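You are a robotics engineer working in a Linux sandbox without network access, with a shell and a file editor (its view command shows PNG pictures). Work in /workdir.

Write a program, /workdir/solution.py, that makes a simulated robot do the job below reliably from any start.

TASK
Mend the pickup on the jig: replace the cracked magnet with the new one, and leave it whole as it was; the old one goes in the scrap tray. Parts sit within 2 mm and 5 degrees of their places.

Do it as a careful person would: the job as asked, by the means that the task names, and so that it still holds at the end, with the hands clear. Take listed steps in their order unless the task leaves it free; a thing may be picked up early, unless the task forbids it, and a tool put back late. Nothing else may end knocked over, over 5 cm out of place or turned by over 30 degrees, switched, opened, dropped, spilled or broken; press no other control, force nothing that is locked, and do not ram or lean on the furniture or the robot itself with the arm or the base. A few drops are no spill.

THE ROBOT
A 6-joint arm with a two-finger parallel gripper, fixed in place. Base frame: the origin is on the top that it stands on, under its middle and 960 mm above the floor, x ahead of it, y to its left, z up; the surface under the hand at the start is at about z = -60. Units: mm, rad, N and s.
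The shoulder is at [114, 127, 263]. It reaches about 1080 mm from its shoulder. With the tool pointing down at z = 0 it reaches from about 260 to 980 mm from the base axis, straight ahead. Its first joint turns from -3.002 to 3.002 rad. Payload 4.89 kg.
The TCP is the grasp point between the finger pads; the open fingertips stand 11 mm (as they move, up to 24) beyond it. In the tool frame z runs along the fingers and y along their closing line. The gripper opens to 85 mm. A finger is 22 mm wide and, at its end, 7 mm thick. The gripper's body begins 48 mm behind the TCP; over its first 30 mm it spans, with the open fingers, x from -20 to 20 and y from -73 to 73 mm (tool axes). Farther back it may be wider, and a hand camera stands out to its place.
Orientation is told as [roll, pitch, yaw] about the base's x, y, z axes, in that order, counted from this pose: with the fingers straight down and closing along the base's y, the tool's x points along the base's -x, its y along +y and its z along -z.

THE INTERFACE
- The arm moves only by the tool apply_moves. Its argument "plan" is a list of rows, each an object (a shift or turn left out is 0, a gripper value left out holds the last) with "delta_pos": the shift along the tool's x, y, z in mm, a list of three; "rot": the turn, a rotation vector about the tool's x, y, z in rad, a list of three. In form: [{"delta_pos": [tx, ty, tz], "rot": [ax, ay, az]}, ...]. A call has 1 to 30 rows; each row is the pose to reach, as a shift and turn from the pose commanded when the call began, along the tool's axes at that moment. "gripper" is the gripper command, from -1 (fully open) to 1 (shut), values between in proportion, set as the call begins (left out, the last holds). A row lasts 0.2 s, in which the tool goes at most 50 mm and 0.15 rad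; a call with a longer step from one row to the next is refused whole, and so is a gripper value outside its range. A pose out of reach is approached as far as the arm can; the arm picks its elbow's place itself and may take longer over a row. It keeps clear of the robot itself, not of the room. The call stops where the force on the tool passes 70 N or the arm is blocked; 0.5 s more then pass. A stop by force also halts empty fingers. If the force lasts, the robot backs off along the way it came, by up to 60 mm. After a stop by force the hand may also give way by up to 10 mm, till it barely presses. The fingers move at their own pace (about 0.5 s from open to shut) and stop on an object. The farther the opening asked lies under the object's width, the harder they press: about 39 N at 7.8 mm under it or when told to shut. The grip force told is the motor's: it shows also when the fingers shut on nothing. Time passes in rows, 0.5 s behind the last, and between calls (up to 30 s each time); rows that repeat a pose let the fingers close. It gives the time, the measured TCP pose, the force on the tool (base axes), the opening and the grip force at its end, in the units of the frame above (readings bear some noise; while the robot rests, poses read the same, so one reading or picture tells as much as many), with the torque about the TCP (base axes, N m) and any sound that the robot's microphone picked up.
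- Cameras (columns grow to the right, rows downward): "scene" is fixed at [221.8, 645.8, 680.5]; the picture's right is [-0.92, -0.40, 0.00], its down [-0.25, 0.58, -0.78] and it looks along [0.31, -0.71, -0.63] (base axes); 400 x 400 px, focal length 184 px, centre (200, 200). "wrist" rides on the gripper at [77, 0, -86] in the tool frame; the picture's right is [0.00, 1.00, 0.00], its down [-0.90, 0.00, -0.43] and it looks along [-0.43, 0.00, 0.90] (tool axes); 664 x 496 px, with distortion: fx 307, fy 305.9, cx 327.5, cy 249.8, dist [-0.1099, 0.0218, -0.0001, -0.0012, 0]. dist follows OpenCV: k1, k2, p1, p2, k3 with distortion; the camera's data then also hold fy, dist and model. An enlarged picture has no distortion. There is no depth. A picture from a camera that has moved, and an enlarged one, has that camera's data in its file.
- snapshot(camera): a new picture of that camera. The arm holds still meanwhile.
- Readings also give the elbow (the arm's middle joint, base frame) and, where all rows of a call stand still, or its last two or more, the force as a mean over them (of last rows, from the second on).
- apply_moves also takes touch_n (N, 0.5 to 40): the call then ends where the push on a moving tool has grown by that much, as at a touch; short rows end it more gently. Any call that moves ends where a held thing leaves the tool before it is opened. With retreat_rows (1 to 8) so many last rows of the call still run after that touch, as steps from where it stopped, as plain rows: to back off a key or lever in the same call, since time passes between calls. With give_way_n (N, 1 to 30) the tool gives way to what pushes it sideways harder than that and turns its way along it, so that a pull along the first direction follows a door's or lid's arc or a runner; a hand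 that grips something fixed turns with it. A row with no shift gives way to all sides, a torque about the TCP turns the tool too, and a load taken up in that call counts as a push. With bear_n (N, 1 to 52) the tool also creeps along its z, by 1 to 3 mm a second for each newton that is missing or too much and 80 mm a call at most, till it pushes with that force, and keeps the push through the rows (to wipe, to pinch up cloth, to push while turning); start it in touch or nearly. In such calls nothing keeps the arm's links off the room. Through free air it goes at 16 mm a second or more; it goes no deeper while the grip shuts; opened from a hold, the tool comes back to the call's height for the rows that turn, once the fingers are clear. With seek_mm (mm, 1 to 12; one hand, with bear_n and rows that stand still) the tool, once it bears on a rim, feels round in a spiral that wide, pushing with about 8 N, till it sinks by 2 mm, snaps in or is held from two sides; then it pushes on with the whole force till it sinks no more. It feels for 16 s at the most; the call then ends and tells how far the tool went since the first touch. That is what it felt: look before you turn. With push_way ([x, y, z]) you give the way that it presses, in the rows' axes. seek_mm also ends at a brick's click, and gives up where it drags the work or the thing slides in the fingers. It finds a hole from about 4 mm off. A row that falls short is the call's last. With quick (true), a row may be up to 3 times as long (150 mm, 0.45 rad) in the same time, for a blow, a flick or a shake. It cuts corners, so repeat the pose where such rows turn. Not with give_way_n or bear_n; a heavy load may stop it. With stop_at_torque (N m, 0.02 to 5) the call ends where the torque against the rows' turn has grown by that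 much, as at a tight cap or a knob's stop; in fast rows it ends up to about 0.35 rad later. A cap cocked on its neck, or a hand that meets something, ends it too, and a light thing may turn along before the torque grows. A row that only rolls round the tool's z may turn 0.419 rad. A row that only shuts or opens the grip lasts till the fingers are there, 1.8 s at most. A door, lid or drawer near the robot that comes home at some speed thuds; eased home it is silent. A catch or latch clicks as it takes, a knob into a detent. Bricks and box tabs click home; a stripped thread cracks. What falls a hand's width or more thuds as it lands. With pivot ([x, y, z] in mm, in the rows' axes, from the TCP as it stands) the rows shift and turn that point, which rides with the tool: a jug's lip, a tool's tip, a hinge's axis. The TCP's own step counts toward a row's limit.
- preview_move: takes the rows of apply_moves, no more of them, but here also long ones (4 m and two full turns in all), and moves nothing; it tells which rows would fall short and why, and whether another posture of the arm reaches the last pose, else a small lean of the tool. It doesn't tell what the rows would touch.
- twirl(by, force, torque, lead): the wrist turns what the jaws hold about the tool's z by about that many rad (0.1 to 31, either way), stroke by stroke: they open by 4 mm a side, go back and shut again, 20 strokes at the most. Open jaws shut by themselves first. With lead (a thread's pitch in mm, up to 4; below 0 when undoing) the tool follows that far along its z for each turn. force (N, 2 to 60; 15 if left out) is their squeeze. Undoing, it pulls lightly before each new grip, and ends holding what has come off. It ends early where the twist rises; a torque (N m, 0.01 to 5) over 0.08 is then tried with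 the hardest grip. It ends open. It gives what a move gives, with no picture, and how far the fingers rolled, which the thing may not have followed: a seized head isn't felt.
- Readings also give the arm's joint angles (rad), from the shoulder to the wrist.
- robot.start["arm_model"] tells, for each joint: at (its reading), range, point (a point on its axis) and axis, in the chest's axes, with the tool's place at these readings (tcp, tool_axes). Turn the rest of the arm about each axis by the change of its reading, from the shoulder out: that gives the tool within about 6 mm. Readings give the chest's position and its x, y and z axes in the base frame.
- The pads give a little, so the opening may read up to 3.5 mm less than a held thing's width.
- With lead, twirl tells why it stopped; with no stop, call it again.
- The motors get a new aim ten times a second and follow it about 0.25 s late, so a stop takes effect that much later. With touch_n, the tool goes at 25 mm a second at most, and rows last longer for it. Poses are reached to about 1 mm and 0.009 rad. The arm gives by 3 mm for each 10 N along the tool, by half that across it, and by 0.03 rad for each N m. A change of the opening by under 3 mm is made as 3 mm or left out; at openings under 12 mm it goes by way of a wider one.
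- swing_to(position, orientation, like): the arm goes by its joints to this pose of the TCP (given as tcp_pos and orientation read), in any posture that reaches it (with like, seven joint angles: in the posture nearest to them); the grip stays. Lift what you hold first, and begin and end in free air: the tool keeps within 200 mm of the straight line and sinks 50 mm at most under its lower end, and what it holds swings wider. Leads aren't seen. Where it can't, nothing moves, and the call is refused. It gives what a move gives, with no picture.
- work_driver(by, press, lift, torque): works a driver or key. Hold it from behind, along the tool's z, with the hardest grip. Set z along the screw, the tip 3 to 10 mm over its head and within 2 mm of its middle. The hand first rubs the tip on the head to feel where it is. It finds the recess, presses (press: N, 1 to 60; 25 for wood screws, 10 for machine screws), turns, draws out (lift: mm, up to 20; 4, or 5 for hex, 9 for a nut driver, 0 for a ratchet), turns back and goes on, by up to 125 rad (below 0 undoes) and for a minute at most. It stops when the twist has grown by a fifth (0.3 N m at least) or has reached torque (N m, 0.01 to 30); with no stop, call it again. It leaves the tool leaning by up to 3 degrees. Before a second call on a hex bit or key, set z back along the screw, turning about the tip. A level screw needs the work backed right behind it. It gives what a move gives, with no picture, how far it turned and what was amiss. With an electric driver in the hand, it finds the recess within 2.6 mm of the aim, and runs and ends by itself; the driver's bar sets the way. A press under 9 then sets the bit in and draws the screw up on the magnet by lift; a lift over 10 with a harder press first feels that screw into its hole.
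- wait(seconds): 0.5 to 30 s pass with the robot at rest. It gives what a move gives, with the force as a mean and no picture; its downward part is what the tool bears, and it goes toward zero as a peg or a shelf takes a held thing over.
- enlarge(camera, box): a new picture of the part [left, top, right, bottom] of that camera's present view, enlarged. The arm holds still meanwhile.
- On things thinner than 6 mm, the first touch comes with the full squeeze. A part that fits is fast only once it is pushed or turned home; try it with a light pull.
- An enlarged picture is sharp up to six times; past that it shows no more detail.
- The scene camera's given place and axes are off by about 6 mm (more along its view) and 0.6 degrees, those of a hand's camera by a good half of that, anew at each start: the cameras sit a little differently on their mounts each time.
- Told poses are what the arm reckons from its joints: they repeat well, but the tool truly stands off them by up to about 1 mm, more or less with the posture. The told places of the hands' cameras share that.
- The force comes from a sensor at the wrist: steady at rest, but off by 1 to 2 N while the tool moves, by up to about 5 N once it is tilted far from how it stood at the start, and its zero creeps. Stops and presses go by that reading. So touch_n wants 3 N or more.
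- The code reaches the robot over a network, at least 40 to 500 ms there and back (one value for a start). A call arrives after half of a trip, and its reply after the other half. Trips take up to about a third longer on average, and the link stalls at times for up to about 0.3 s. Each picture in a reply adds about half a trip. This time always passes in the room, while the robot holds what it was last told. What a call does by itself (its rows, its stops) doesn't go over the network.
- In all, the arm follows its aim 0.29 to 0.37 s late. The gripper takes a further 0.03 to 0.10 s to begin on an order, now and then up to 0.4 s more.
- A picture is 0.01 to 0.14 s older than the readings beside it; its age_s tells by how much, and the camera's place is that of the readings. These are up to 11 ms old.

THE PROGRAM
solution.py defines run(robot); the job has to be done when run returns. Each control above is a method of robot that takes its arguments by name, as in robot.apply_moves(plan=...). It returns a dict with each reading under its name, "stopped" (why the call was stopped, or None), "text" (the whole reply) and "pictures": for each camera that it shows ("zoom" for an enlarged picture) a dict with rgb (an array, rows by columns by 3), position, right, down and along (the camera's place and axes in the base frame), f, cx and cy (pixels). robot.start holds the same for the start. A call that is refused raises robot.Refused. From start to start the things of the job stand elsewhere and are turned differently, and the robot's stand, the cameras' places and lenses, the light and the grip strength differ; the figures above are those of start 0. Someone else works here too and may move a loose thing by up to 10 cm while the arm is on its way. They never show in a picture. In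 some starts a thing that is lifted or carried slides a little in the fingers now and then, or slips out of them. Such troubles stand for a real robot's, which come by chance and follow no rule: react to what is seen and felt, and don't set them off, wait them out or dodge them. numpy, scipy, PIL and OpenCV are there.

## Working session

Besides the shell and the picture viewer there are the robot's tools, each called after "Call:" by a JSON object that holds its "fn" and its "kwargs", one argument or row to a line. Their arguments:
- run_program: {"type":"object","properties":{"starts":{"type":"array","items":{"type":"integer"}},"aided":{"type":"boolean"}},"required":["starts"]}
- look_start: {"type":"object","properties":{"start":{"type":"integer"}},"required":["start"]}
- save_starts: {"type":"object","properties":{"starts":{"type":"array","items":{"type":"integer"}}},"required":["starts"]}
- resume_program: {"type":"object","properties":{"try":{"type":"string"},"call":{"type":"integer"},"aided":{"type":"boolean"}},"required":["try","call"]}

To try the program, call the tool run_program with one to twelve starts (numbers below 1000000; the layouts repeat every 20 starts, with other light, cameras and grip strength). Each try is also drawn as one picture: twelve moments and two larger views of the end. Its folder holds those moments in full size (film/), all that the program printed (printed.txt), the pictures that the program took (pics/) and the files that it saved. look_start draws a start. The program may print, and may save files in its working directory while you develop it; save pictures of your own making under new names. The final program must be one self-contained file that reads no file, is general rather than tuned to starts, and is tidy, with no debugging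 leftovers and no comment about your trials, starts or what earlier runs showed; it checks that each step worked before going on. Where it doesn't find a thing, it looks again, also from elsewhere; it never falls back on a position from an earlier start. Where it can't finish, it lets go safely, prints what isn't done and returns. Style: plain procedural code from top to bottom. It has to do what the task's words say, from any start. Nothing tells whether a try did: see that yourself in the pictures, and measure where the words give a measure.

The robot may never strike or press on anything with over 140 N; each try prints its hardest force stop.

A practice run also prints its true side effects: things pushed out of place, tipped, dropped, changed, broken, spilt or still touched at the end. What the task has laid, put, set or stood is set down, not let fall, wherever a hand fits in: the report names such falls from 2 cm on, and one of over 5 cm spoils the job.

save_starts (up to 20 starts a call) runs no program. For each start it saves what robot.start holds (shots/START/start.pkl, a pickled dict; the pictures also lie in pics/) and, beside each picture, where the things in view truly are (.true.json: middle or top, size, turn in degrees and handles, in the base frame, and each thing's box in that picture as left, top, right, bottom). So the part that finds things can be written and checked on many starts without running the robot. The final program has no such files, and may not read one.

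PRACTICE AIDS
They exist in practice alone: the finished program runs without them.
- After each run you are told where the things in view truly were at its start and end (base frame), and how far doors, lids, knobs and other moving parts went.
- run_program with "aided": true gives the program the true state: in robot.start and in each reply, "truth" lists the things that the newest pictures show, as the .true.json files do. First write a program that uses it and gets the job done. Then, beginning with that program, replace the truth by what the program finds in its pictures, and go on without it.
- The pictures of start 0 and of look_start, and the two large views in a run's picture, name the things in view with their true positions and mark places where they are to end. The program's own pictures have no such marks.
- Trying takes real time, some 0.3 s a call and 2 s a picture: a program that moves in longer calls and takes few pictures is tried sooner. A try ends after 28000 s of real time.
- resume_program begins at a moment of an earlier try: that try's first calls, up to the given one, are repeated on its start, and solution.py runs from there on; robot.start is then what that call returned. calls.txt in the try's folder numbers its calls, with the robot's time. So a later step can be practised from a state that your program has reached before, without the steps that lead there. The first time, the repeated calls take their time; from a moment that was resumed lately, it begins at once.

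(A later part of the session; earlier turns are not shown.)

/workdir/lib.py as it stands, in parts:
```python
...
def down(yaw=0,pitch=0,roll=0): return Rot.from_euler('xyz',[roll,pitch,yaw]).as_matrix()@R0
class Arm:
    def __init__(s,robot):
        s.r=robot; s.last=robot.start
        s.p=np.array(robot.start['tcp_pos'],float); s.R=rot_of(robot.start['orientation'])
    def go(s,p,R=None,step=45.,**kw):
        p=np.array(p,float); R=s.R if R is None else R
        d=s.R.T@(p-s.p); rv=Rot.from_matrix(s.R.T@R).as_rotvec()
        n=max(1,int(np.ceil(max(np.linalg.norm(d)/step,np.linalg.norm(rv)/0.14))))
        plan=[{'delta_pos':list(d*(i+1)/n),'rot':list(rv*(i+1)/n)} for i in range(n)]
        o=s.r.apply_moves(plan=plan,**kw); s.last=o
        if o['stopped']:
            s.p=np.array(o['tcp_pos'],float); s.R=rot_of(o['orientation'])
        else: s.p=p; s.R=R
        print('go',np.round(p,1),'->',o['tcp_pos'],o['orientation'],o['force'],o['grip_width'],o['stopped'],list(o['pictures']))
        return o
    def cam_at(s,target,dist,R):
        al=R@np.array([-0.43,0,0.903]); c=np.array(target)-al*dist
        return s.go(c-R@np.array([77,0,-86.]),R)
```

```bash
cd /workdir; cut -c1-200 runs/004_start0/printed.txt; ls runs/004_start0/pics; cat > mont.py <<'E'
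import sys,cv2,numpy as np
out=sys.argv[1]; cols=int(sys.argv[2]); sc=float(sys.argv[3]); fs=sys.argv[4:]
ims=[]
for f in fs:
    im=cv2.imread(f); c=np.zeros((500,664,3),np.uint8)
    k=min(1,500/im.shape[0],664/im.shape[1])
    if k<1: im=cv2.resize(im,None,fx=k,fy=k,interpolation=cv2.INTER_AREA)
    c[:im.shape[0],:im.shape[1]]=im[:500,:664]
    c=cv2.resize(c,None,fx=sc,fy=sc,interpolation=cv2.INTER_AREA)
    cv2.putText(c,f.replace('runs/','').replace('/pics','')[-30:],(3,14),0,0.45,(0,255,255),1); ims.append(c)
while len(ims)%cols: ims.append(ims[0]*0)
cv2.imwrite(out,np.vstack([np.hstack(ims[i:i+cols]) for i in range(0,len(ims),cols)]))
E
python3 mont.py m.png 2 1 runs/004_start0/pics/*zoom.png
```

```text
go [470.  20. -10.] -> [470.0, 19.9, -9.7] [0.0, 0.002, 0.0] [0.2, -0.3, 0.4] 85.2 None []
go [470.  20. -25.] -> [469.8, 20.0, -24.8] [0.0, 0.002, 0.0] [0.3, -0.5, 0.2] 85.2 None []
grip 85 85.2 0.1 [0.5, -0.5, 0.0]
go [470.  20. -55.] -> [470.2, 20.4, -49.0] [0.0, 0.0, 0.0] [0.4, -0.3, 0.3] 85.2 stopped in row 14: the force on the tool changed by as much as was asked; the commanded pose now lies on the row's lin
    [470.2, 20.4, -49.0] [0.5, -0.3, 0.7] 85.2
go [470.  20. -25.] -> [469.5, 19.9, -25.1] [0.0, 0.0, 0.0] [0.2, -0.2, -0.5] 85.2 None []
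grip 70 70.0 0.1 [0.4, -0.7, -0.6]
go [470.  20. -55.] -> [469.4, 19.9, -43.8] [0.0, 0.0, 0.0] [0.6, -0.4, 0.6] 70.0 stopped in row 12: the force on the tool changed by as much as was asked; the commanded pose now lies on the row's lin
    [469.4, 19.9, -43.8] [0.2, -0.5, 0.8] 70.0
go [470.  20. -25.] -> [470.3, 20.3, -24.8] [0.0, 0.0, 0.0] [0.4, -0.5, -0.7] 70.0 None []
grip 55 55.2 0.0 [0.4, -0.6, -1.0]
go [470.  20. -55.] -> [470.2, 20.1, -40.1] [0.0, 0.0, 0.0] [0.2, -0.4, 0.1] 55.2 stopped in row 10: the force on the tool changed by as much as was asked; the commanded pose now lies on the row's lin
    [470.2, 20.1, -40.1] [0.2, -0.4, 0.2] 55.2
go [470.  20. -25.] -> [470.1, 20.4, -25.0] [0.0, 0.0, 0.0] [0.5, -0.5, -0.6] 55.2 None []
grip 42 42.0 0.0 [0.5, -0.4, -0.6]
go [470.  20. -55.] -> [470.1, 19.6, -37.8] [0.0, 0.0, 0.0] [0.1, -0.4, 0.8] 42.0 stopped in row 9: the force on the tool changed by as much as was asked; the commanded pose now lies on the row's line
    [470.1, 19.6, -37.8] [0.1, -0.3, 0.4] 42.0
go [470.  20. -25.] -> [469.8, 19.7, -25.1] [0.0, 0.0, 0.0] [0.5, -0.5, -0.5] 42.0 None []
grip 30 30.0 0.0 [0.5, -0.4, -0.5]
go [470.  20. -55.] -> [469.9, 19.8, -36.7] [0.0, 0.0, 0.0] [0.0, -0.3, 0.6] 30.4 stopped in row 8: the force on the tool changed by as much as was asked; the commanded pose now lies on the row's line
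    [469.9, 19.8, -36.7] [0.0, -0.1, 0.3] 30.0
go [470.  20. -25.] -> [469.8, 19.8, -24.8] [0.0, 0.0, 0.0] [0.3, -0.5, -0.4] 30.0 None []
grip 18 18.0 0.2 [0.3, -0.4, -0.3]
go [470.  20. -55.] -> [470.8, 20.5, -35.8] [0.0, 0.0, 0.0] [0.1, -0.3, 0.6] 18.4 stopped in row 8: the force on the tool changed by as much as was asked; the commanded pose now lies on the row's line
    [470.8, 20.5, -35.8] [0.2, -0.1, 0.5] 18.4
go [470.  20. -25.] -> [469.4, 19.9, -25.5] [0.0, 0.0, 0.0] [0.3, -0.5, -0.5] 18.4 None []
grip 12 12.0 0.0 [0.3, -0.4, -0.3]
go [470.  20. -55.] -> [469.4, 19.9, -35.6] [0.0, 0.0, 0.0] [0.3, -0.1, 0.7] 12.0 stopped in row 7: the force on the tool changed by as much as was asked; the commanded pose now lies on the row's line
    [469.4, 19.9, -35.6] [0.0, -0.1, 0.3] 12.0
go [470.  20. -25.] -> [469.7, 20.4, -25.4] [0.0, 0.0, 0.0] [0.5, -0.3, -0.5] 12.4 None []
grip 0 0.0 29.1 [0.5, -0.2, -0.5]
go [470.  20. -55.] -> [470.0, 20.6, -36.1] [0.0, 0.0, 0.0] [0.4, -0.3, 0.4] 0.0 stopped in row 8: the force on the tool changed by as much as was asked; the commanded pose now lies on the row's line,
    [470.0, 20.6, -36.1] [0.4, -0.3, 0.2] 0.0
go [470.  20.  30.] -> [469.4, 19.0, 29.6] [0.0, -0.002, 0.0] [0.3, -0.2, -0.3] 0.0 None []
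grip 60 60.0 0.2 [0.3, -0.3, -0.4]
go [555. 160.  30.] -> [554.8, 159.8, 29.8] [-0.003, 0.002, 0.0] [-0.1, -0.7, 0.1] 60.0 None []
go [555. 160. -13.] -> [555.7, 159.7, -12.6] [0.0, 0.0, 0.0] [0.2, -0.6, 0.3] 60.0 None []
grip 0 40.4 38.6 [2.9, 1.0, 0.2]
go [555. 160. -12.] -> [555.5, 159.9, -12.6] [0.002, 0.0, 0.0] [0.9, -0.4, -1.6] 40.4 None []
chest axes: [[1.0, 0.0, 0.0], [0.0, 1.0, 0.0], [0.0, 0.0, 1.0]]
go [555. 160. -10.] -> [554.8, 159.7, -10.5] [0.002, -0.002, 0.0] [0.6, -0.1, -0.6] 40.4 None []
heard: pop
go [555. 160.  -8.] -> [554.7, 159.7, -8.3] [0.002, 0.0, 0.0] [0.3, -0.4, -0.9] 40.4 None []
chest axes: [[1.0, 0.0, 0.0], [0.0, 1.0, 0.0], [0.0, 0.0, 1.0]]
go [555. 160.  -6.] -> [554.9, 159.6, -6.1] [0.002, 0.0, 0.0] [0.5, -0.4, -1.0] 40.4 None []
chest axes: [[1.0, 0.0, 0.0], [0.0, 1.0, 0.0], [0.0, 0.0, 1.0]]
go [555. 160.  -4.] -> [555.0, 159.4, -4.4] [0.002, 0.0, 0.0] [0.2, -0.5, -1.1] 40.4 None []
chest axes: [[1.0, 0.0, 0.0], [0.0, 1.0, 0.0], [0.0, 0.0, 1.0]]
go [555. 160.  -2.] -> [555.1, 159.4, -2.4] [0.002, 0.0, 0.0] [-0.1, -0.4, -1.1] 40.4 None []
chest axes: [[1.0, 0.0, 0.0], [0.0, 1.0, 0.0], [0.0, 0.0, 1.0]]
go [555. 160.   0.] -> [555.2, 159.5, 0.1] [0.002, -0.002, 0.0] [0.2, -0.9, -0.9] 40.4 None []
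chest axes: [[1.0, 0.0, 0.0], [0.0, 1.0, 0.0], [0.0, 0.0, 1.0]]
go [555. 160.   2.] -> [555.3, 159.6, 2.0] [0.002, 0.0, 0.0] [0.1, -0.7, -1.2] 40.4 None []
chest axes: [[1.0, 0.0, 0.0], [0.0, 1.0, 0.0], [0.0, 0.0, 1.0]]
go [555. 160.   4.] -> [555.0, 159.7, 4.0] [0.002, 0.0, 0.0] [0.1, -0.7, -1.2] 40.4 None []
chest axes: [[1.0, 0.0, 0.0], [0.0, 1.0, 0.0], [0.0, 0.0, 1.0]]
go [555. 160.  40.] -> [554.8, 159.6, 40.0] [0.002, -0.002, 0.0] [0.6, -0.5, -1.0] 40.4 None []
go [555. 245.  40.] -> [555.3, 243.5, 40.4] [0.002, 0.0, 0.0] [0.2, -0.6, -0.7] 40.4 None []
go [555. 245. -40.] -> [555.5, 243.5, -33.9] [0.002, 0.0, 0.0] [0.7, -0.5, 1.2] 40.4 stopped in row 16: the force on the tool changed by as much as was asked; the commanded pose now lies on the row's 
time: 70.8
tcp_pos: [555.5, 243.5, -33.9]
orientation: [0.002, 0.0, 0.0]
force: [0.7, -0.5, 1.2]
torque: [0.07, 0.09, -0.01]
grip_width: 40.4
gripper_force: 38.8
joint angles: [0.211, 0.754, 0.0, 2.009, 2.765, 1.569, 0.211]
elbow: [342.9, 67.9, 573.0]
joints allow a turn about the tool's z of: [2.793, -3.142]
chest position: [0.2, 0.1, 263.1]
chest axes: [[1.0, 0.0, 0.0], [0.0, 1.0, 0.0], [0.0, 0.0, 1.0]]
stopped in row 16: the force on the tool changed by as much as was asked; the commanded pose now lies on the row's line, as far along as the tool got
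grip 60 60.4 0.1 [0.5, -0.3, 0.2]
go [555. 245.  60.] -> [554.5, 246.5, 59.6] [0.002, 0.0, 0.0] [-0.3, -0.7, -1.0] 60.4 None []
grip 85 85.2 0.0 [0.0, -0.2, -0.8]
go [587.6 160.   54.3] -> [587.1, 160.9, 54.5] [0.002, 0.443, 0.0] [0.3, 0.7, -1.1] 85.2 None []
go [558.9 160.   32.5] -> [558.4, 161.5, 33.1] [-0.004, 0.0, -0.002] [0.3, 0.1, 0.0] 85.2 None []
go [555.  156.1  32.5] -> [554.5, 157.3, 32.8] [0.0, -0.002, -1.569] [0.6, -0.1, -0.4] 85.2 None []
go [555. 197.  32.] -> [555.1, 197.9, 32.1] [0.004, -0.504, -1.576] [-0.3, -0.3, 0.3] 85.2 None []
[{'name': 'new magnet', 'centre': [453.0, 242.0, -57.0], 'size': [57.0, 12.0, 5.0], 'yaw': -118.0, 'tilt': 0, 'foot_top_z': [-60.0, -55.0]}, {'name': 'black coil', 'centre': [555.0, 169.0, -29.0], 'si
000_scene.json
000_scene.png
000_wrist.json
000_wrist.png
047_wrist.json
047_wrist.png
061_wrist.json
061_wrist.png
070_zoom.json
070_zoom.png
072_zoom.json
072_zoom.png
075_zoom.json
075_zoom.png
077_zoom.json
077_zoom.png
078_wrist.json
078_wrist.png
```

View /workdir/m.png

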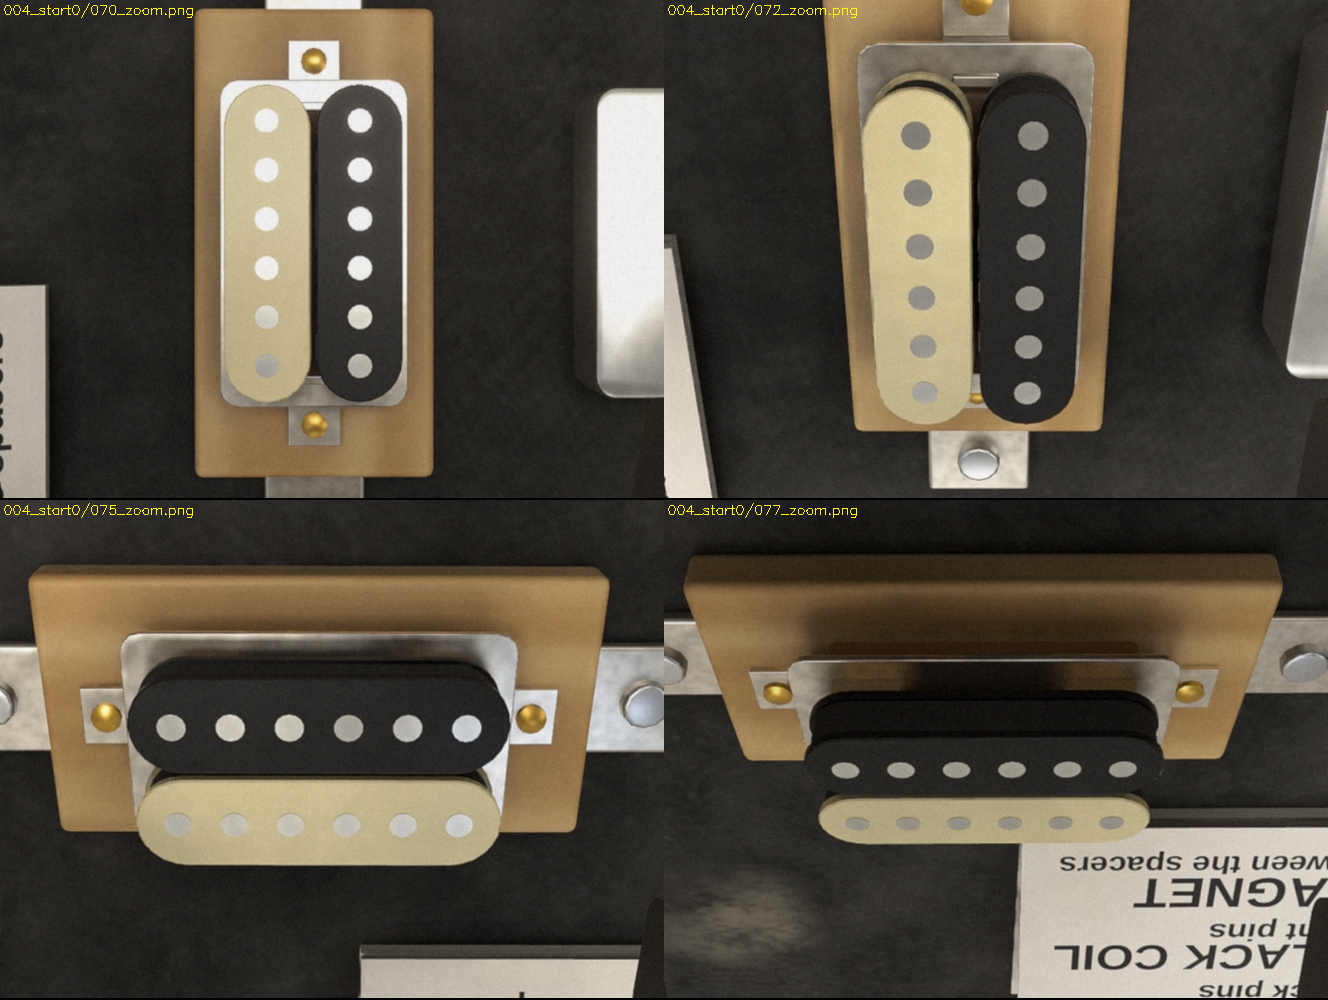

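```bash
cd /workdir; tail -18 runs/004_start0/calls.txt; cat lib.py > solution.py; cat >> solution.py <<'E'
def grip(a,w):
    o=a.r.apply_moves(plan=[{'delta_pos':[0,0,0],'rot':[0,0,0]}],gripper=float(np.clip(1-2*w/85,-1,1)))
    print('grip',w,o['grip_width'],o['gripper_force'],o['force']); return o
def run(robot):
    a=Arm(robot)
    for y,dest in [(169.3,(470,160)),(150.7,(470,110))]:
        a.go([555,y,30],down(-np.pi/2))
        grip(a,76)
        a.go([555,y,-14.5],step=10)
        o=grip(a,60)
        robot.snapshot(camera='wrist')
        for z in [-13,-11,-9,-6,0]:
            o=a.go([555,y,z]); print([l for l in o['text'].splitlines() if 'heard' in l])
        a.go([555,y,40])
        robot.snapshot(camera='wrist')
        a.go([*dest,40])
        o=a.go([*dest,-45],step=5,touch_n=4)
        grip(a,76)
        a.go([*dest,40])
    grip(a,85)
    P=np.array([555,160,-35.])
    a.cam_at(P,200,down(0,0.445))
    robot.enlarge(camera='wrist',box=[240,170,420,330])
    a.cam_at(P,170,down(0,0))
    robot.enlarge(camera='wrist',box=[240,170,420,330])
    a.cam_at(P,170,down(-1.57,0))
    robot.enlarge(camera='wrist',box=[240,170,420,330])
    a.cam_at(P,180,Rot.from_euler('z',-1.57).as_matrix()@down(0,-0.5))
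    o=robot.enlarge(camera='wrist',box=[240,170,420,330])
    for t in robot.snapshot(camera='wrist')['truth']: print(t)
    a.cam_at([470,135,-50],190,Rot.from_euler('z',-1.57).as_matrix()@down(0,-0.5))
    o=robot.enlarge(camera='wrist',box=[240,170,420,330])
E
```

```text
47 62.6 s apply_moves
48 63.5 s apply_moves
49 64.5 s apply_moves
50 64.6 s snapshot
51 66.7 s apply_moves
52 70.8 s apply_moves
53 72.8 s apply_moves
54 74.1 s apply_moves
55 75.3 s apply_moves
56 76.8 s apply_moves
57 77.0 s enlarge
58 78.6 s apply_moves
59 78.7 s enlarge
60 82.0 s apply_moves
61 82.1 s enlarge
62 83.8 s apply_moves
63 83.9 s enlarge
64 84.1 s snapshot
```

Call:
{"fn": "resume_program", "kwargs": {
  "try": "runs/004_start0",
  "call": 61,
  "aided": true
}}

```text
start 0: the program ran to its end; ended at 133 s after 44 calls; force stops 0; side effects: none; picture: runs/005_start0/film.png
truly, at the start (base frame, mm): new magnet middle [453.0, 242.0, -57.0], turned -118.0 degrees; pickup cover middle [555.0, 160.0, -30.0], turned 180.0 degrees; hum scrap top [334.0, 122.0, -56.0], turned -158.0 degrees; sponge middle [540.0, -100.0, -44.0]; maple offcut middle [360.0, -120.0, -50.0], turned 180.0 degrees; scrap tray middle [334.0, 122.0, -46.0], turned -158.0 degrees; pickup chart middle [655.0, 32.0, -32.0], turned 180.0 degrees; open tin of wax middle [480.0, -240.0, -52.0], turned 180.0 degrees; rewound cream pickup middle [701.0, -113.0, -51.0], turned 174.0 degrees; masking tape middle [360.0, -340.0, -47.0], turned 180.0 degrees; magnet rest middle [705.0, 200.0, -53.0], turned 180.0 degrees
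truly, at the end (base frame, mm): new magnet middle [453.0, 242.0, -57.0], turned -118.0 degrees; black coil middle [470.0, 160.0, -49.0], turned 180.0 degrees; cream coil middle [470.0, 110.0, -54.0], turned 180.0 degrees; pickup cover middle [555.0, 244.0, -51.0], turned -180.0 degrees; cracked magnet middle [555.0, 160.0, -36.0], turned 180.0 degrees; hum scrap top [334.0, 122.0, -56.0], turned -158.0 degrees; scrap tray middle [334.0, 122.0, -46.0], turned -158.0 degrees; pickup chart middle [655.0, 32.0, -32.0], turned 180.0 degrees; magnet rest middle [705.0, 200.0, -53.0], turned 180.0 degrees; sponge middle [540.0, -100.0, -44.0]; maple offcut middle [360.0, -120.0, -50.0], turned 180.0 degrees; rewound cream pickup middle [701.0, -113.0, -51.0], turned 174.0 degrees; open tin of wax middle [480.0, -240.0, -52.0], turned 180.0 degrees
pped in row 17: the force on the tool changed by as much as was asked; the commanded pose now lies on the row's line, as far along as the tool got []
grip 76 76.3 0.2 [0.4, -0.5, 0.2]
go [470. 110.  40.] -> [470.0, 109.6, 40.5] [0.005, 0.009, -1.578] [0.4, -0.3, -0.9] 76.3 None []
grip 85 85.2 0.1 [0.3, -0.2, -0.9]
go [587.6 160.   54.3] -> [587.5, 160.4, 54.5] [-0.005, 0.449, 0.0] [0.1, 0.2, -1.0] 85.2 None []
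go [558.9 160.   32.5] -> [558.8, 160.7, 33.0] [-0.002, 0.002, 0.004] [0.6, -0.4, -0.1] 85.2 None []
go [555.  156.1  32.5] -> [555.3, 156.8, 32.6] [-0.005, -0.005, -1.566] [0.3, 0.0, -0.1] 85.2 None []
go [555. 197.  32.] -> [555.1, 197.1, 31.8] [0.002, -0.508, -1.569] [-0.3, -0.5, 0.6] 85.2 None []
{'name': 'new magnet', 'centre': [453.0, 242.0, -57.0], 'size': [57.0, 12.0, 5.0], 'yaw': -118.0, 'tilt': 0, 'foot_top_z': [-60.0, -55.0]}
{'name': 'black coil', 'centre': [470.0, 160.0, -49.0], 'size': [65.0, 18.0, 11.0], 'yaw': 180.0, 'tilt': 9, 'foot_top_z': [-60.0, -39.0]}
{'name': 'cream coil', 'centre': [470.0, 110.0, -54.0], 'size': [65.0, 18.0, 11.0], 'yaw': 180.0, 'tilt': 0, 'foot_top_z': [-60.0, -49.0]}
{'name': 'pickup cover', 'centre': [555.0, 244.0, -51.0], 'size': [70.0, 40.0, 18.0], 'yaw': -180.0, 'tilt': 0, 'foot_top_z': [-60.0, -42.0]}
{'name': 'cracked magnet', 'centre': [555.0, 160.0, -36.0], 'size': [57.0, 12.0, 5.0], 'yaw': 180.0, 'tilt': 0, 'foot_top_z': [-39.0, -34.0]}
{'name': 'hum scrap', 'top': [334.0, 122.0, -56.0], 'size': [104.0, 84.0], 'yaw': -158.0}
{'name': 'magnet rest', 'centre': [705.0, 200.0, -53.0], 'size': [72.0, 36.0, 13.0], 'yaw': 180.0, 'tilt': 0, 'foot_top_z': [-60.0, -47.0]}
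{'name': 'pickup chart', 'centre': [655.0, 32.0, -32.0], 'size': [180.0, 129.0, 55.0], 'yaw': 180.0, 'tilt': 0, 'foot_top_z': [-60.0, -4.0]}
{'name': 'scrap tray', 'centre': [334.0, 122.0, -46.0], 'size': [110.0, 90.0, 28.0], 'yaw': -158.0, 'tilt': 0, 'foot_top_z': [-60.0, -32.0]}
{'name': 'sponge', 'centre': [540.0, -100.0, -44.0], 'corners': [[501.0, -137.0, -57.0], [589.0, -122.0, -57.0], [579.0, -63.0, -57.0], [491.0, -78.0, -43.0]], 'top_z': -28.0}
{'name': 'rewound cream pickup', 'centre': [701.0, -113.0, -51.0], 'size': [84.0, 37.0, 17.0], 'yaw': 174.0, 'tilt': 0, 'foot_top_z': [-60.0, -43.0]}
{'name': 'maple offcut', 'centre': [360.0, -120.0, -50.0], 'size': [160.0, 60.0, 20.0], 'yaw': 180.0, 'tilt': 0, 'foot_top_z': [-60.0, -40.0]}
go [470.  180.1  22.8] -> [470.2, 180.2, 22.8] [0.005, -0.506, -1.567] [0.4, -0.2, 0.3] 85.2 None []
```

```bash
cd /workdir; cut -c1-130 runs/005_start0/printed.txt | head -50; python3 mont.py m.png 2 1 $(ls runs/005_start0/pics/*zoom.png | tail -5) $(ls runs/005_start0/pics/*wrist.png | tail -4|head -1); ls runs/005_start0/pics/
```

```text
go [555.  169.3  30. ] -> [554.8, 169.1, 29.9] [0.0, -0.004, -1.569] [0.6, -0.6, -0.3] 85.2 None []
grip 76 76.3 0.1 [0.3, -1.0, -0.3]
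go [555.  169.3 -14.5] -> [555.1, 169.2, -14.2] [0.0, -0.004, -1.569] [0.4, -0.3, -0.2] 76.3 None []
grip 60 64.8 19.1 [-0.2, 0.0, 2.8]
go [555.  169.3 -13. ] -> [554.8, 169.2, -13.3] [0.0, -0.004, -1.569] [0.4, -0.1, -0.3] 64.8 None []
[]
go [555.  169.3 -11. ] -> [554.7, 169.4, -11.5] [0.0, -0.004, -1.569] [0.2, 0.0, -0.9] 64.8 None []
[]
go [555.  169.3  -9. ] -> [554.9, 169.3, -9.2] [0.0, -0.004, -1.569] [0.3, -0.1, -0.9] 64.8 None []
[]
go [555.  169.3  -6. ] -> [554.8, 169.4, -6.5] [0.0, -0.004, -1.569] [0.1, -0.5, -1.1] 64.8 None []
[]
go [555.  169.3   0. ] -> [554.8, 169.2, -0.5] [0.0, -0.004, -1.569] [0.1, -0.3, -1.0] 64.8 None []
[]
go [555.  169.3  40. ] -> [555.0, 169.4, 39.9] [0.0, -0.004, -1.569] [0.4, -0.8, -1.4] 64.8 None []
go [470. 160.  40.] -> [469.6, 159.8, 39.8] [0.0, -0.004, -1.569] [0.7, -0.3, -0.9] 64.8 None []
go [470. 160. -45.] -> [470.2, 159.8, -30.7] [-0.002, -0.004, -1.569] [0.7, -0.5, -0.7] 65.2 stopped in row 16: the force on the t
grip 76 76.3 0.1 [0.3, -0.3, -0.3]
go [470. 160.  40.] -> [469.7, 159.9, 40.9] [0.0, -0.002, -1.569] [-0.4, -0.8, -0.8] 76.3 None []
go [555.  150.7  30. ] -> [554.3, 150.6, 31.0] [0.0, 0.007, -1.578] [0.2, -0.6, -0.2] 76.3 None []
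grip 76 76.3 0.0 [0.1, -0.6, -0.4]
go [555.  150.7 -14.5] -> [554.3, 150.7, -14.1] [0.003, 0.007, -1.578] [0.3, -0.4, 0.1] 76.3 None []
grip 60 64.8 19.0 [0.7, -0.6, 0.5]
go [555.  150.7 -13. ] -> [554.2, 151.0, -12.0] [0.003, 0.009, -1.578] [0.8, -0.5, -0.7] 64.8 None []
[]
go [555.  150.7 -11. ] -> [554.3, 151.2, -10.4] [0.003, 0.009, -1.578] [0.6, -0.6, -0.7] 64.8 None []
[]
go [555.  150.7  -9. ] -> [554.2, 150.7, -8.5] [0.003, 0.009, -1.578] [0.4, -0.4, -1.0] 64.8 None []
[]
go [555.  150.7  -6. ] -> [554.5, 150.9, -5.5] [0.003, 0.009, -1.578] [0.4, -0.3, -1.1] 64.8 None []
[]
go [555.  150.7   0. ] -> [554.1, 151.2, 0.5] [0.003, 0.009, -1.578] [0.2, -0.6, -1.3] 64.8 None []
[]
go [555.  150.7  40. ] -> [554.7, 149.9, 40.9] [0.003, 0.009, -1.578] [-0.1, -0.3, -1.3] 64.8 None []
go [470. 110.  40.] -> [469.4, 110.3, 40.8] [0.005, 0.009, -1.578] [0.6, -0.2, -0.9] 64.8 None []
go [470. 110. -45.] -> [469.3, 110.5, -40.5] [0.003, 0.009, -1.578] [0.8, -0.3, 0.4] 64.8 stopped in row 17: the force on the tool
grip 76 76.3 0.2 [0.4, -0.5, 0.2]
go [470. 110.  40.] -> [470.0, 109.6, 40.5] [0.005, 0.009, -1.578] [0.4, -0.3, -0.9] 76.3 None []
grip 85 85.2 0.1 [0.3, -0.2, -0.9]
go [587.6 160.   54.3] -> [587.5, 160.4, 54.5] [-0.005, 0.449, 0.0] [0.1, 0.2, -1.0] 85.2 None []
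go [558.9 160.   32.5] -> [558.8, 160.7, 33.0] [-0.002, 0.002, 0.004] [0.6, -0.4, -0.1] 85.2 None []
go [555.  156.1  32.5] -> [555.3, 156.8, 32.6] [-0.005, -0.005, -1.566] [0.3, 0.0, -0.1] 85.2 None []
go [555. 197.  32.] -> [555.1, 197.1, 31.8] [0.002, -0.508, -1.569] [-0.3, -0.5, 0.6] 85.2 None []
{'name': 'new magnet', 'centre': [453.0, 242.0, -57.0], 'size': [57.0, 12.0, 5.0], 'yaw': -118.0, 'tilt': 0, 'foot_top_z': [-60.0,
{'name': 'black coil', 'centre': [470.0, 160.0, -49.0], 'size': [65.0, 18.0, 11.0], 'yaw': 180.0, 'tilt': 9, 'foot_top_z': [-60.0,
{'name': 'cream coil', 'centre': [470.0, 110.0, -54.0], 'size': [65.0, 18.0, 11.0], 'yaw': 180.0, 'tilt': 0, 'foot_top_z': [-60.0,
{'name': 'pickup cover', 'centre': [555.0, 244.0, -51.0], 'size': [70.0, 40.0, 18.0], 'yaw': -180.0, 'tilt': 0, 'foot_top_z': [-60
{'name': 'cracked magnet', 'centre': [555.0, 160.0, -36.0], 'size': [57.0, 12.0, 5.0], 'yaw': 180.0, 'tilt': 0, 'foot_top_z': [-39
{'name': 'hum scrap', 'top': [334.0, 122.0, -56.0], 'size': [104.0, 84.0], 'yaw': -158.0}
{'name': 'magnet rest', 'centre': [705.0, 200.0, -53.0], 'size': [72.0, 36.0, 13.0], 'yaw': 180.0, 'tilt': 0, 'foot_top_z': [-60.0
076_zoom.json
076_zoom.png
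082_wrist.json
082_wrist.png
090_wrist.json
090_wrist.png
101_wrist.json
101_wrist.png
109_wrist.json
109_wrist.png
118_zoom.json
118_zoom.png
120_zoom.json
120_zoom.png
122_zoom.json
122_zoom.png
125_zoom.json
125_zoom.png
126_wrist.json
126_wrist.png
128_zoom.json
128_zoom.png
```

View /workdir/m.png

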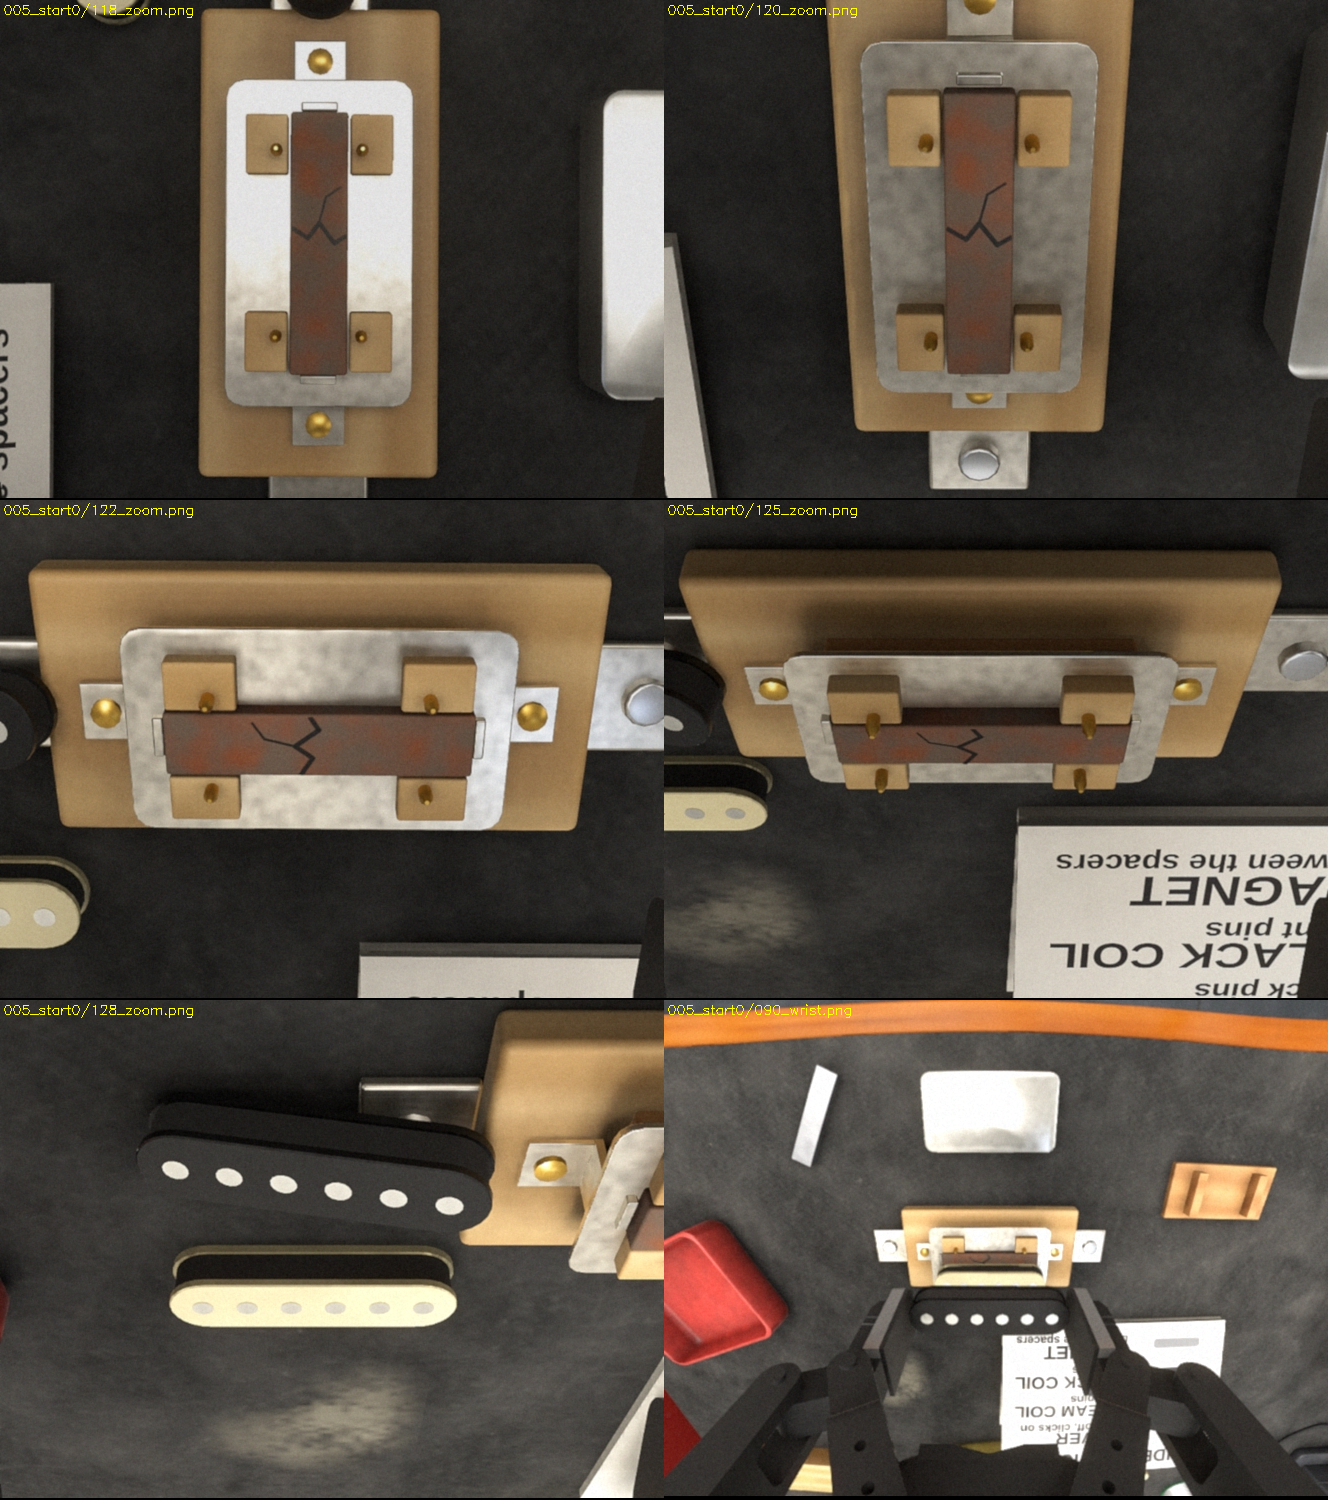

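```bash
cd /workdir; python3 - <<'E'
s=open('lib.py').read()
s=s.replace("        print('go',np.round(p,1),'->',o['tcp_pos'],o['orientation'],o['force'],o['grip_width'],o['stopped'],list(o['pictures']))\n",
"        if s.v: print('go',np.round(p,1),'->',o['tcp_pos'],o['orientation'],o['force'],o['grip_width'],(o['stopped'] or '')[:22],[l for l in o['text'].splitlines() if 'heard' in l])\n")
s=s.replace("s.r=robot;","s.r=robot; s.v=True;")
s+='''
def grip(a,w):
    o=a.r.apply_moves(plan=[{'delta_pos':[0,0,0],'rot':[0,0,0]}],gripper=float(np.clip(1-2*w/85,-1,1)))
    print('grip',w,o['grip_width'],o['gripper_force'],o['force'],o['tcp_pos']); return o
'''
open('lib.py','w').write(s)
E
cat lib.py > solution.py; cat >> solution.py <<'E'
def run(robot):
    a=Arm(robot)
    y=169.3
    a.go([555,y,30],down(-np.pi/2))
    grip(a,76)
    a.go([555,y,-14.5],step=10)
    o=grip(a,57)
    robot.enlarge(camera='wrist',box=[220,230,440,390])
    a.go([555,y,-4])
    robot.enlarge(camera='wrist',box=[220,230,440,390])
    for dx,dy in [(0,0),(0.5,0),(1,0),(1.5,0),(2,0),(3,0),(-1,0),(-1.5,0),(-2,0),(0,0.5),(0,1),(0,1.5),(0,2),(0,3),(0,0)]:
        print('offset',dx,dy)
        a.go([555+dx,y+dy,-4])
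        a.go([555+dx,y+dy,-17],step=1,touch_n=6)
        a.v=False; a.go([555+dx,y+dy,-4]); a.v=True
    a.go([555,y,-4])
    robot.enlarge(camera='wrist',box=[220,230,440,390])
E
```

```text
(no output)
```

Call:
{"fn": "resume_program", "kwargs": {
  "try": "runs/004_start0",
  "call": 61
}}

```text
start 0: the program ran to its end; ended at 161 s after 54 calls; force stops 0; side effects: hum black is still touched; picture: runs/006_start0/film.png
truly, at the start (base frame, mm): new magnet middle [453.0, 242.0, -57.0], turned -118.0 degrees; pickup cover middle [555.0, 160.0, -30.0], turned 180.0 degrees; hum scrap top [334.0, 122.0, -56.0], turned -158.0 degrees; sponge middle [540.0, -100.0, -44.0]; maple offcut middle [360.0, -120.0, -50.0], turned 180.0 degrees; scrap tray middle [334.0, 122.0, -46.0], turned -158.0 degrees; pickup chart middle [655.0, 32.0, -32.0], turned 180.0 degrees; open tin of wax middle [480.0, -240.0, -52.0], turned 180.0 degrees; rewound cream pickup middle [701.0, -113.0, -51.0], turned 174.0 degrees; masking tape middle [360.0, -340.0, -47.0], turned 180.0 degrees; magnet rest middle [705.0, 200.0, -53.0], turned 180.0 degrees
truly, at the end (base frame, mm): new magnet middle [453.0, 242.0, -57.0], turned -118.0 degrees; black coil middle [555.0, 169.0, -19.0], turned -180.0 degrees; cream coil middle [555.0, 151.0, -29.0], turned -180.0 degrees; pickup cover middle [555.0, 244.0, -51.0], turned -180.0 degrees; hum scrap top [334.0, 122.0, -56.0], turned -158.0 degrees; magnet rest middle [705.0, 200.0, -53.0], turned 180.0 degrees; pickup chart middle [655.0, 32.0, -32.0], turned 180.0 degrees; scrap tray middle [334.0, 122.0, -46.0], turned -158.0 degrees; maple offcut middle [360.0, -120.0, -50.0], turned 180.0 degrees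; open tin of wax middle [480.0, -240.0, -52.0], turned 180.0 degrees
57.  169.3 -17. ] -> [556.6, 169.1, -9.2] [-0.002, -0.003, -1.569] [0.5, -0.5, 0.5] 64.8 stopped in row 9: the  []
offset 3 0
go [558.  169.3  -4. ] -> [557.8, 169.6, -4.4] [0.0, -0.003, -1.569] [0.1, -0.3, -1.3] 64.8  []
go [558.  169.3 -17. ] -> [558.4, 169.9, -9.4] [-0.002, -0.003, -1.569] [0.1, -0.6, -0.2] 64.8 stopped in row 8: the  []
offset -1 0
go [554.  169.3  -4. ] -> [553.8, 168.7, -4.1] [0.0, -0.003, -1.569] [0.6, -0.5, -0.7] 64.8  []
go [554.  169.3 -17. ] -> [554.5, 169.2, -13.9] [-0.002, -0.003, -1.569] [0.0, -0.6, 0.4] 64.8 stopped in row 13: the []
offset -1.5 0
go [553.5 169.3  -4. ] -> [553.6, 168.7, -4.0] [0.0, -0.003, -1.569] [0.4, -0.3, -1.4] 64.8  []
go [553.5 169.3 -17. ] -> [553.3, 168.7, -9.3] [-0.002, -0.003, -1.569] [0.5, 0.0, 0.2] 64.8 stopped in row 9: the  []
offset -2 0
go [553.  169.3  -4. ] -> [553.0, 169.9, -4.4] [0.0, -0.003, -1.569] [0.4, -0.2, -0.9] 64.8  []
go [553.  169.3 -17. ] -> [552.7, 169.7, -9.4] [-0.002, -0.003, -1.569] [0.5, -0.2, 0.7] 64.8 stopped in row 9: the  []
offset 0 0.5
go [555.  169.8  -4. ] -> [554.7, 169.5, -4.4] [-0.002, -0.003, -1.569] [-0.1, -0.3, -0.9] 64.8  []
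go [555.  169.8 -17. ] -> [555.0, 169.6, -13.6] [-0.002, -0.003, -1.569] [0.4, -0.5, 0.5] 64.8 stopped in row 12: the []
offset 0 1
go [555.  170.3  -4. ] -> [554.9, 169.6, -4.6] [0.0, -0.003, -1.569] [0.5, -0.3, -0.8] 64.8  []
go [555.  170.3 -17. ] -> [555.4, 170.0, -13.9] [-0.002, -0.003, -1.569] [0.3, -0.2, 0.8] 64.8 stopped in row 13: the []
offset 0 1.5
go [555.  170.8  -4. ] -> [554.4, 171.0, -4.3] [0.0, -0.003, -1.569] [0.2, -0.5, -1.0] 64.8  []
go [555.  170.8 -17. ] -> [554.6, 171.3, -9.3] [-0.002, -0.003, -1.569] [0.0, -0.3, 0.5] 64.8 stopped in row 9: the  []
offset 0 2
go [555.  171.3  -4. ] -> [555.5, 170.6, -4.0] [0.0, -0.003, -1.569] [0.1, -0.1, -1.1] 64.8  []
go [555.  171.3 -17. ] -> [555.4, 169.8, -10.8] [0.0, -0.003, -1.569] [0.5, -1.7, -1.1] 64.8 stopped in row 10: the []
offset 0 3
go [555.  172.3  -4. ] -> [555.2, 173.2, -4.0] [-0.002, -0.003, -1.569] [0.4, -0.6, -0.5] 64.8  []
go [555.  172.3 -17. ] -> [554.9, 173.3, -9.2] [-0.002, -0.003, -1.569] [0.0, -0.6, 0.8] 64.8 stopped in row 9: the  []
offset 0 0
go [555.  169.3  -4. ] -> [555.3, 169.9, -4.5] [0.0, -0.002, -1.569] [0.5, -0.2, -0.8] 64.8  []
go [555.  169.3 -17. ] -> [555.0, 169.8, -14.0] [-0.002, -0.003, -1.569] [0.5, -0.5, 0.5] 64.8 stopped in row 12: the []
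go [555.  169.3  -4. ] -> [554.7, 169.0, -3.9] [0.0, -0.003, -1.569] [0.2, -0.8, -0.5] 64.8  []
```

```bash
cd /workdir; cut -c1-130 runs/006_start0/printed.txt | head -22; python3 mont.py m.png 2 1 $(ls runs/006_start0/pics/*zoom.png | tail -3|head -2)
```

```text
go [555.  169.3  30. ] -> [554.8, 169.8, 29.9] [0.0, -0.003, -1.569] [0.5, -0.8, -0.3] 85.2  []
grip 76 76.3 0.1 [0.3, -1.2, -0.2] [554.8, 169.9, 29.8]
go [555.  169.3 -14.5] -> [555.2, 169.8, -14.1] [0.0, -0.003, -1.569] [0.4, -0.3, -0.2] 76.3  []
grip 57 64.8 37.9 [0.0, -0.1, 2.8] [555.2, 169.8, -13.9]
go [555.  169.3  -4. ] -> [555.0, 169.6, -4.1] [0.0, -0.003, -1.569] [0.3, -0.4, -0.9] 64.8  []
offset 0 0
go [555.  169.3  -4. ] -> [555.0, 169.7, -4.1] [0.0, -0.003, -1.569] [0.2, -0.5, -1.2] 64.8  []
go [555.  169.3 -17. ] -> [555.0, 169.8, -14.0] [-0.002, -0.003, -1.569] [0.3, -0.4, 0.2] 64.8 stopped in row 13: the []
offset 0.5 0
go [555.5 169.3  -4. ] -> [555.1, 168.8, -3.5] [0.0, -0.003, -1.569] [0.5, -0.4, -0.6] 64.8  []
go [555.5 169.3 -17. ] -> [555.4, 168.9, -13.9] [-0.002, -0.003, -1.569] [0.1, -0.7, 0.6] 64.8 stopped in row 13: the []
offset 1 0
go [556.  169.3  -4. ] -> [556.2, 169.5, -4.4] [0.0, -0.003, -1.569] [0.1, -0.3, -0.8] 64.8  []
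go [556.  169.3 -17. ] -> [555.6, 169.7, -13.7] [-0.002, -0.003, -1.569] [-0.5, -0.4, 0.6] 64.8 stopped in row 12: the []
offset 1.5 0
go [556.5 169.3  -4. ] -> [556.5, 169.3, -4.2] [0.0, -0.003, -1.569] [0.3, -0.5, -0.7] 64.8  []
go [556.5 169.3 -17. ] -> [557.0, 169.2, -9.4] [-0.002, -0.003, -1.569] [0.8, -0.5, 0.1] 64.8 stopped in row 9: the  []
offset 2 0
go [557.  169.3  -4. ] -> [556.7, 169.1, -4.2] [0.0, -0.003, -1.569] [0.2, -0.3, -1.0] 64.8  []
go [557.  169.3 -17. ] -> [556.6, 169.1, -9.2] [-0.002, -0.003, -1.569] [0.5, -0.5, 0.5] 64.8 stopped in row 9: the  []
offset 3 0
go [558.  169.3  -4. ] -> [557.8, 169.6, -4.4] [0.0, -0.003, -1.569] [0.1, -0.3, -1.3] 64.8  []
```

View /workdir/m.png

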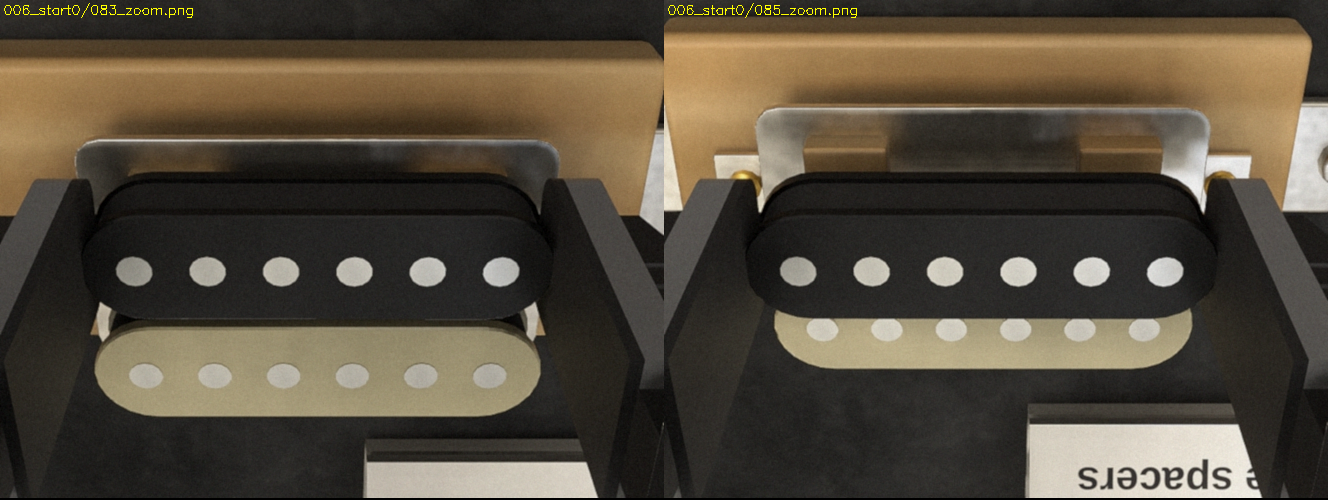

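```bash
cd /workdir; tail -14 runs/005_start0/calls.txt; cat lib.py > solution.py; cat >> solution.py <<'E'
def run(robot):
    a=Arm(robot)
    x,y=555,160
    a.go([x,y,30],down(0))
    grip(a,24)
    robot.enlarge(camera='wrist',box=[220,170,440,390])
    a.go([x,y,-5],step=10)
    robot.enlarge(camera='wrist',box=[220,170,440,390])
    a.go([x,y,-20],step=1,touch_n=4)
    a.go([x,y,a.p[2]+0.8])
    o=grip(a,0)
    robot.enlarge(camera='wrist',box=[220,170,440,390])
    a.go([x,y,-4])
    robot.enlarge(camera='wrist',box=[220,170,440,390])
    for dx,dy in [(0,0),(0.5,0),(1,0),(1.5,0),(2,0),(-1,0),(-1.5,0),(0,0.5),(0,1),(0,1.5),(0,-0.5),(0,-1),(0,-1.5),(0,0)]:
        print('offset',dx,dy)
        a.v=False; a.go([x+dx,y+dy,-6]); a.v=True
        a.go([x+dx,y+dy,-17],step=1,touch_n=6)
        a.v=False; a.go([x+dx,y+dy,-6]); a.v=True
    a.go([x,y,30])
    robot.enlarge(camera='wrist',box=[220,170,440,390])
    a.go([334,122,30])
    a.go([334,122,-40],step=5,touch_n=4)
    grip(a,25)
    a.go([334,122,40])
    robot.snapshot(camera='wrist')
    grip(a,85)
    P=np.array([555,160,-35.])
    for R,d in [(down(0,0.445),190),(down(0,0),160),(down(1.57,0),160),(down(-1.57,0),160),(Rot.from_euler('z',-1.57).as_matrix()@down(0,-0.6),170),(down(0,-0.6),170),(down(-0.8,0),160),(down(0.8,0),160)]:
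        a.cam_at(P,d,R)
        robot.enlarge(camera='wrist',box=[210,160,450,340])
E
```

```text
92 118.9 s apply_moves
93 120.1 s apply_moves
94 121.3 s apply_moves
95 124.4 s apply_moves
96 124.6 s enlarge
97 126.2 s apply_moves
98 126.3 s enlarge
99 129.6 s apply_moves
100 129.7 s enlarge
101 131.4 s apply_moves
102 131.6 s enlarge
103 131.8 s snapshot
104 133.0 s apply_moves
105 133.1 s enlarge
```

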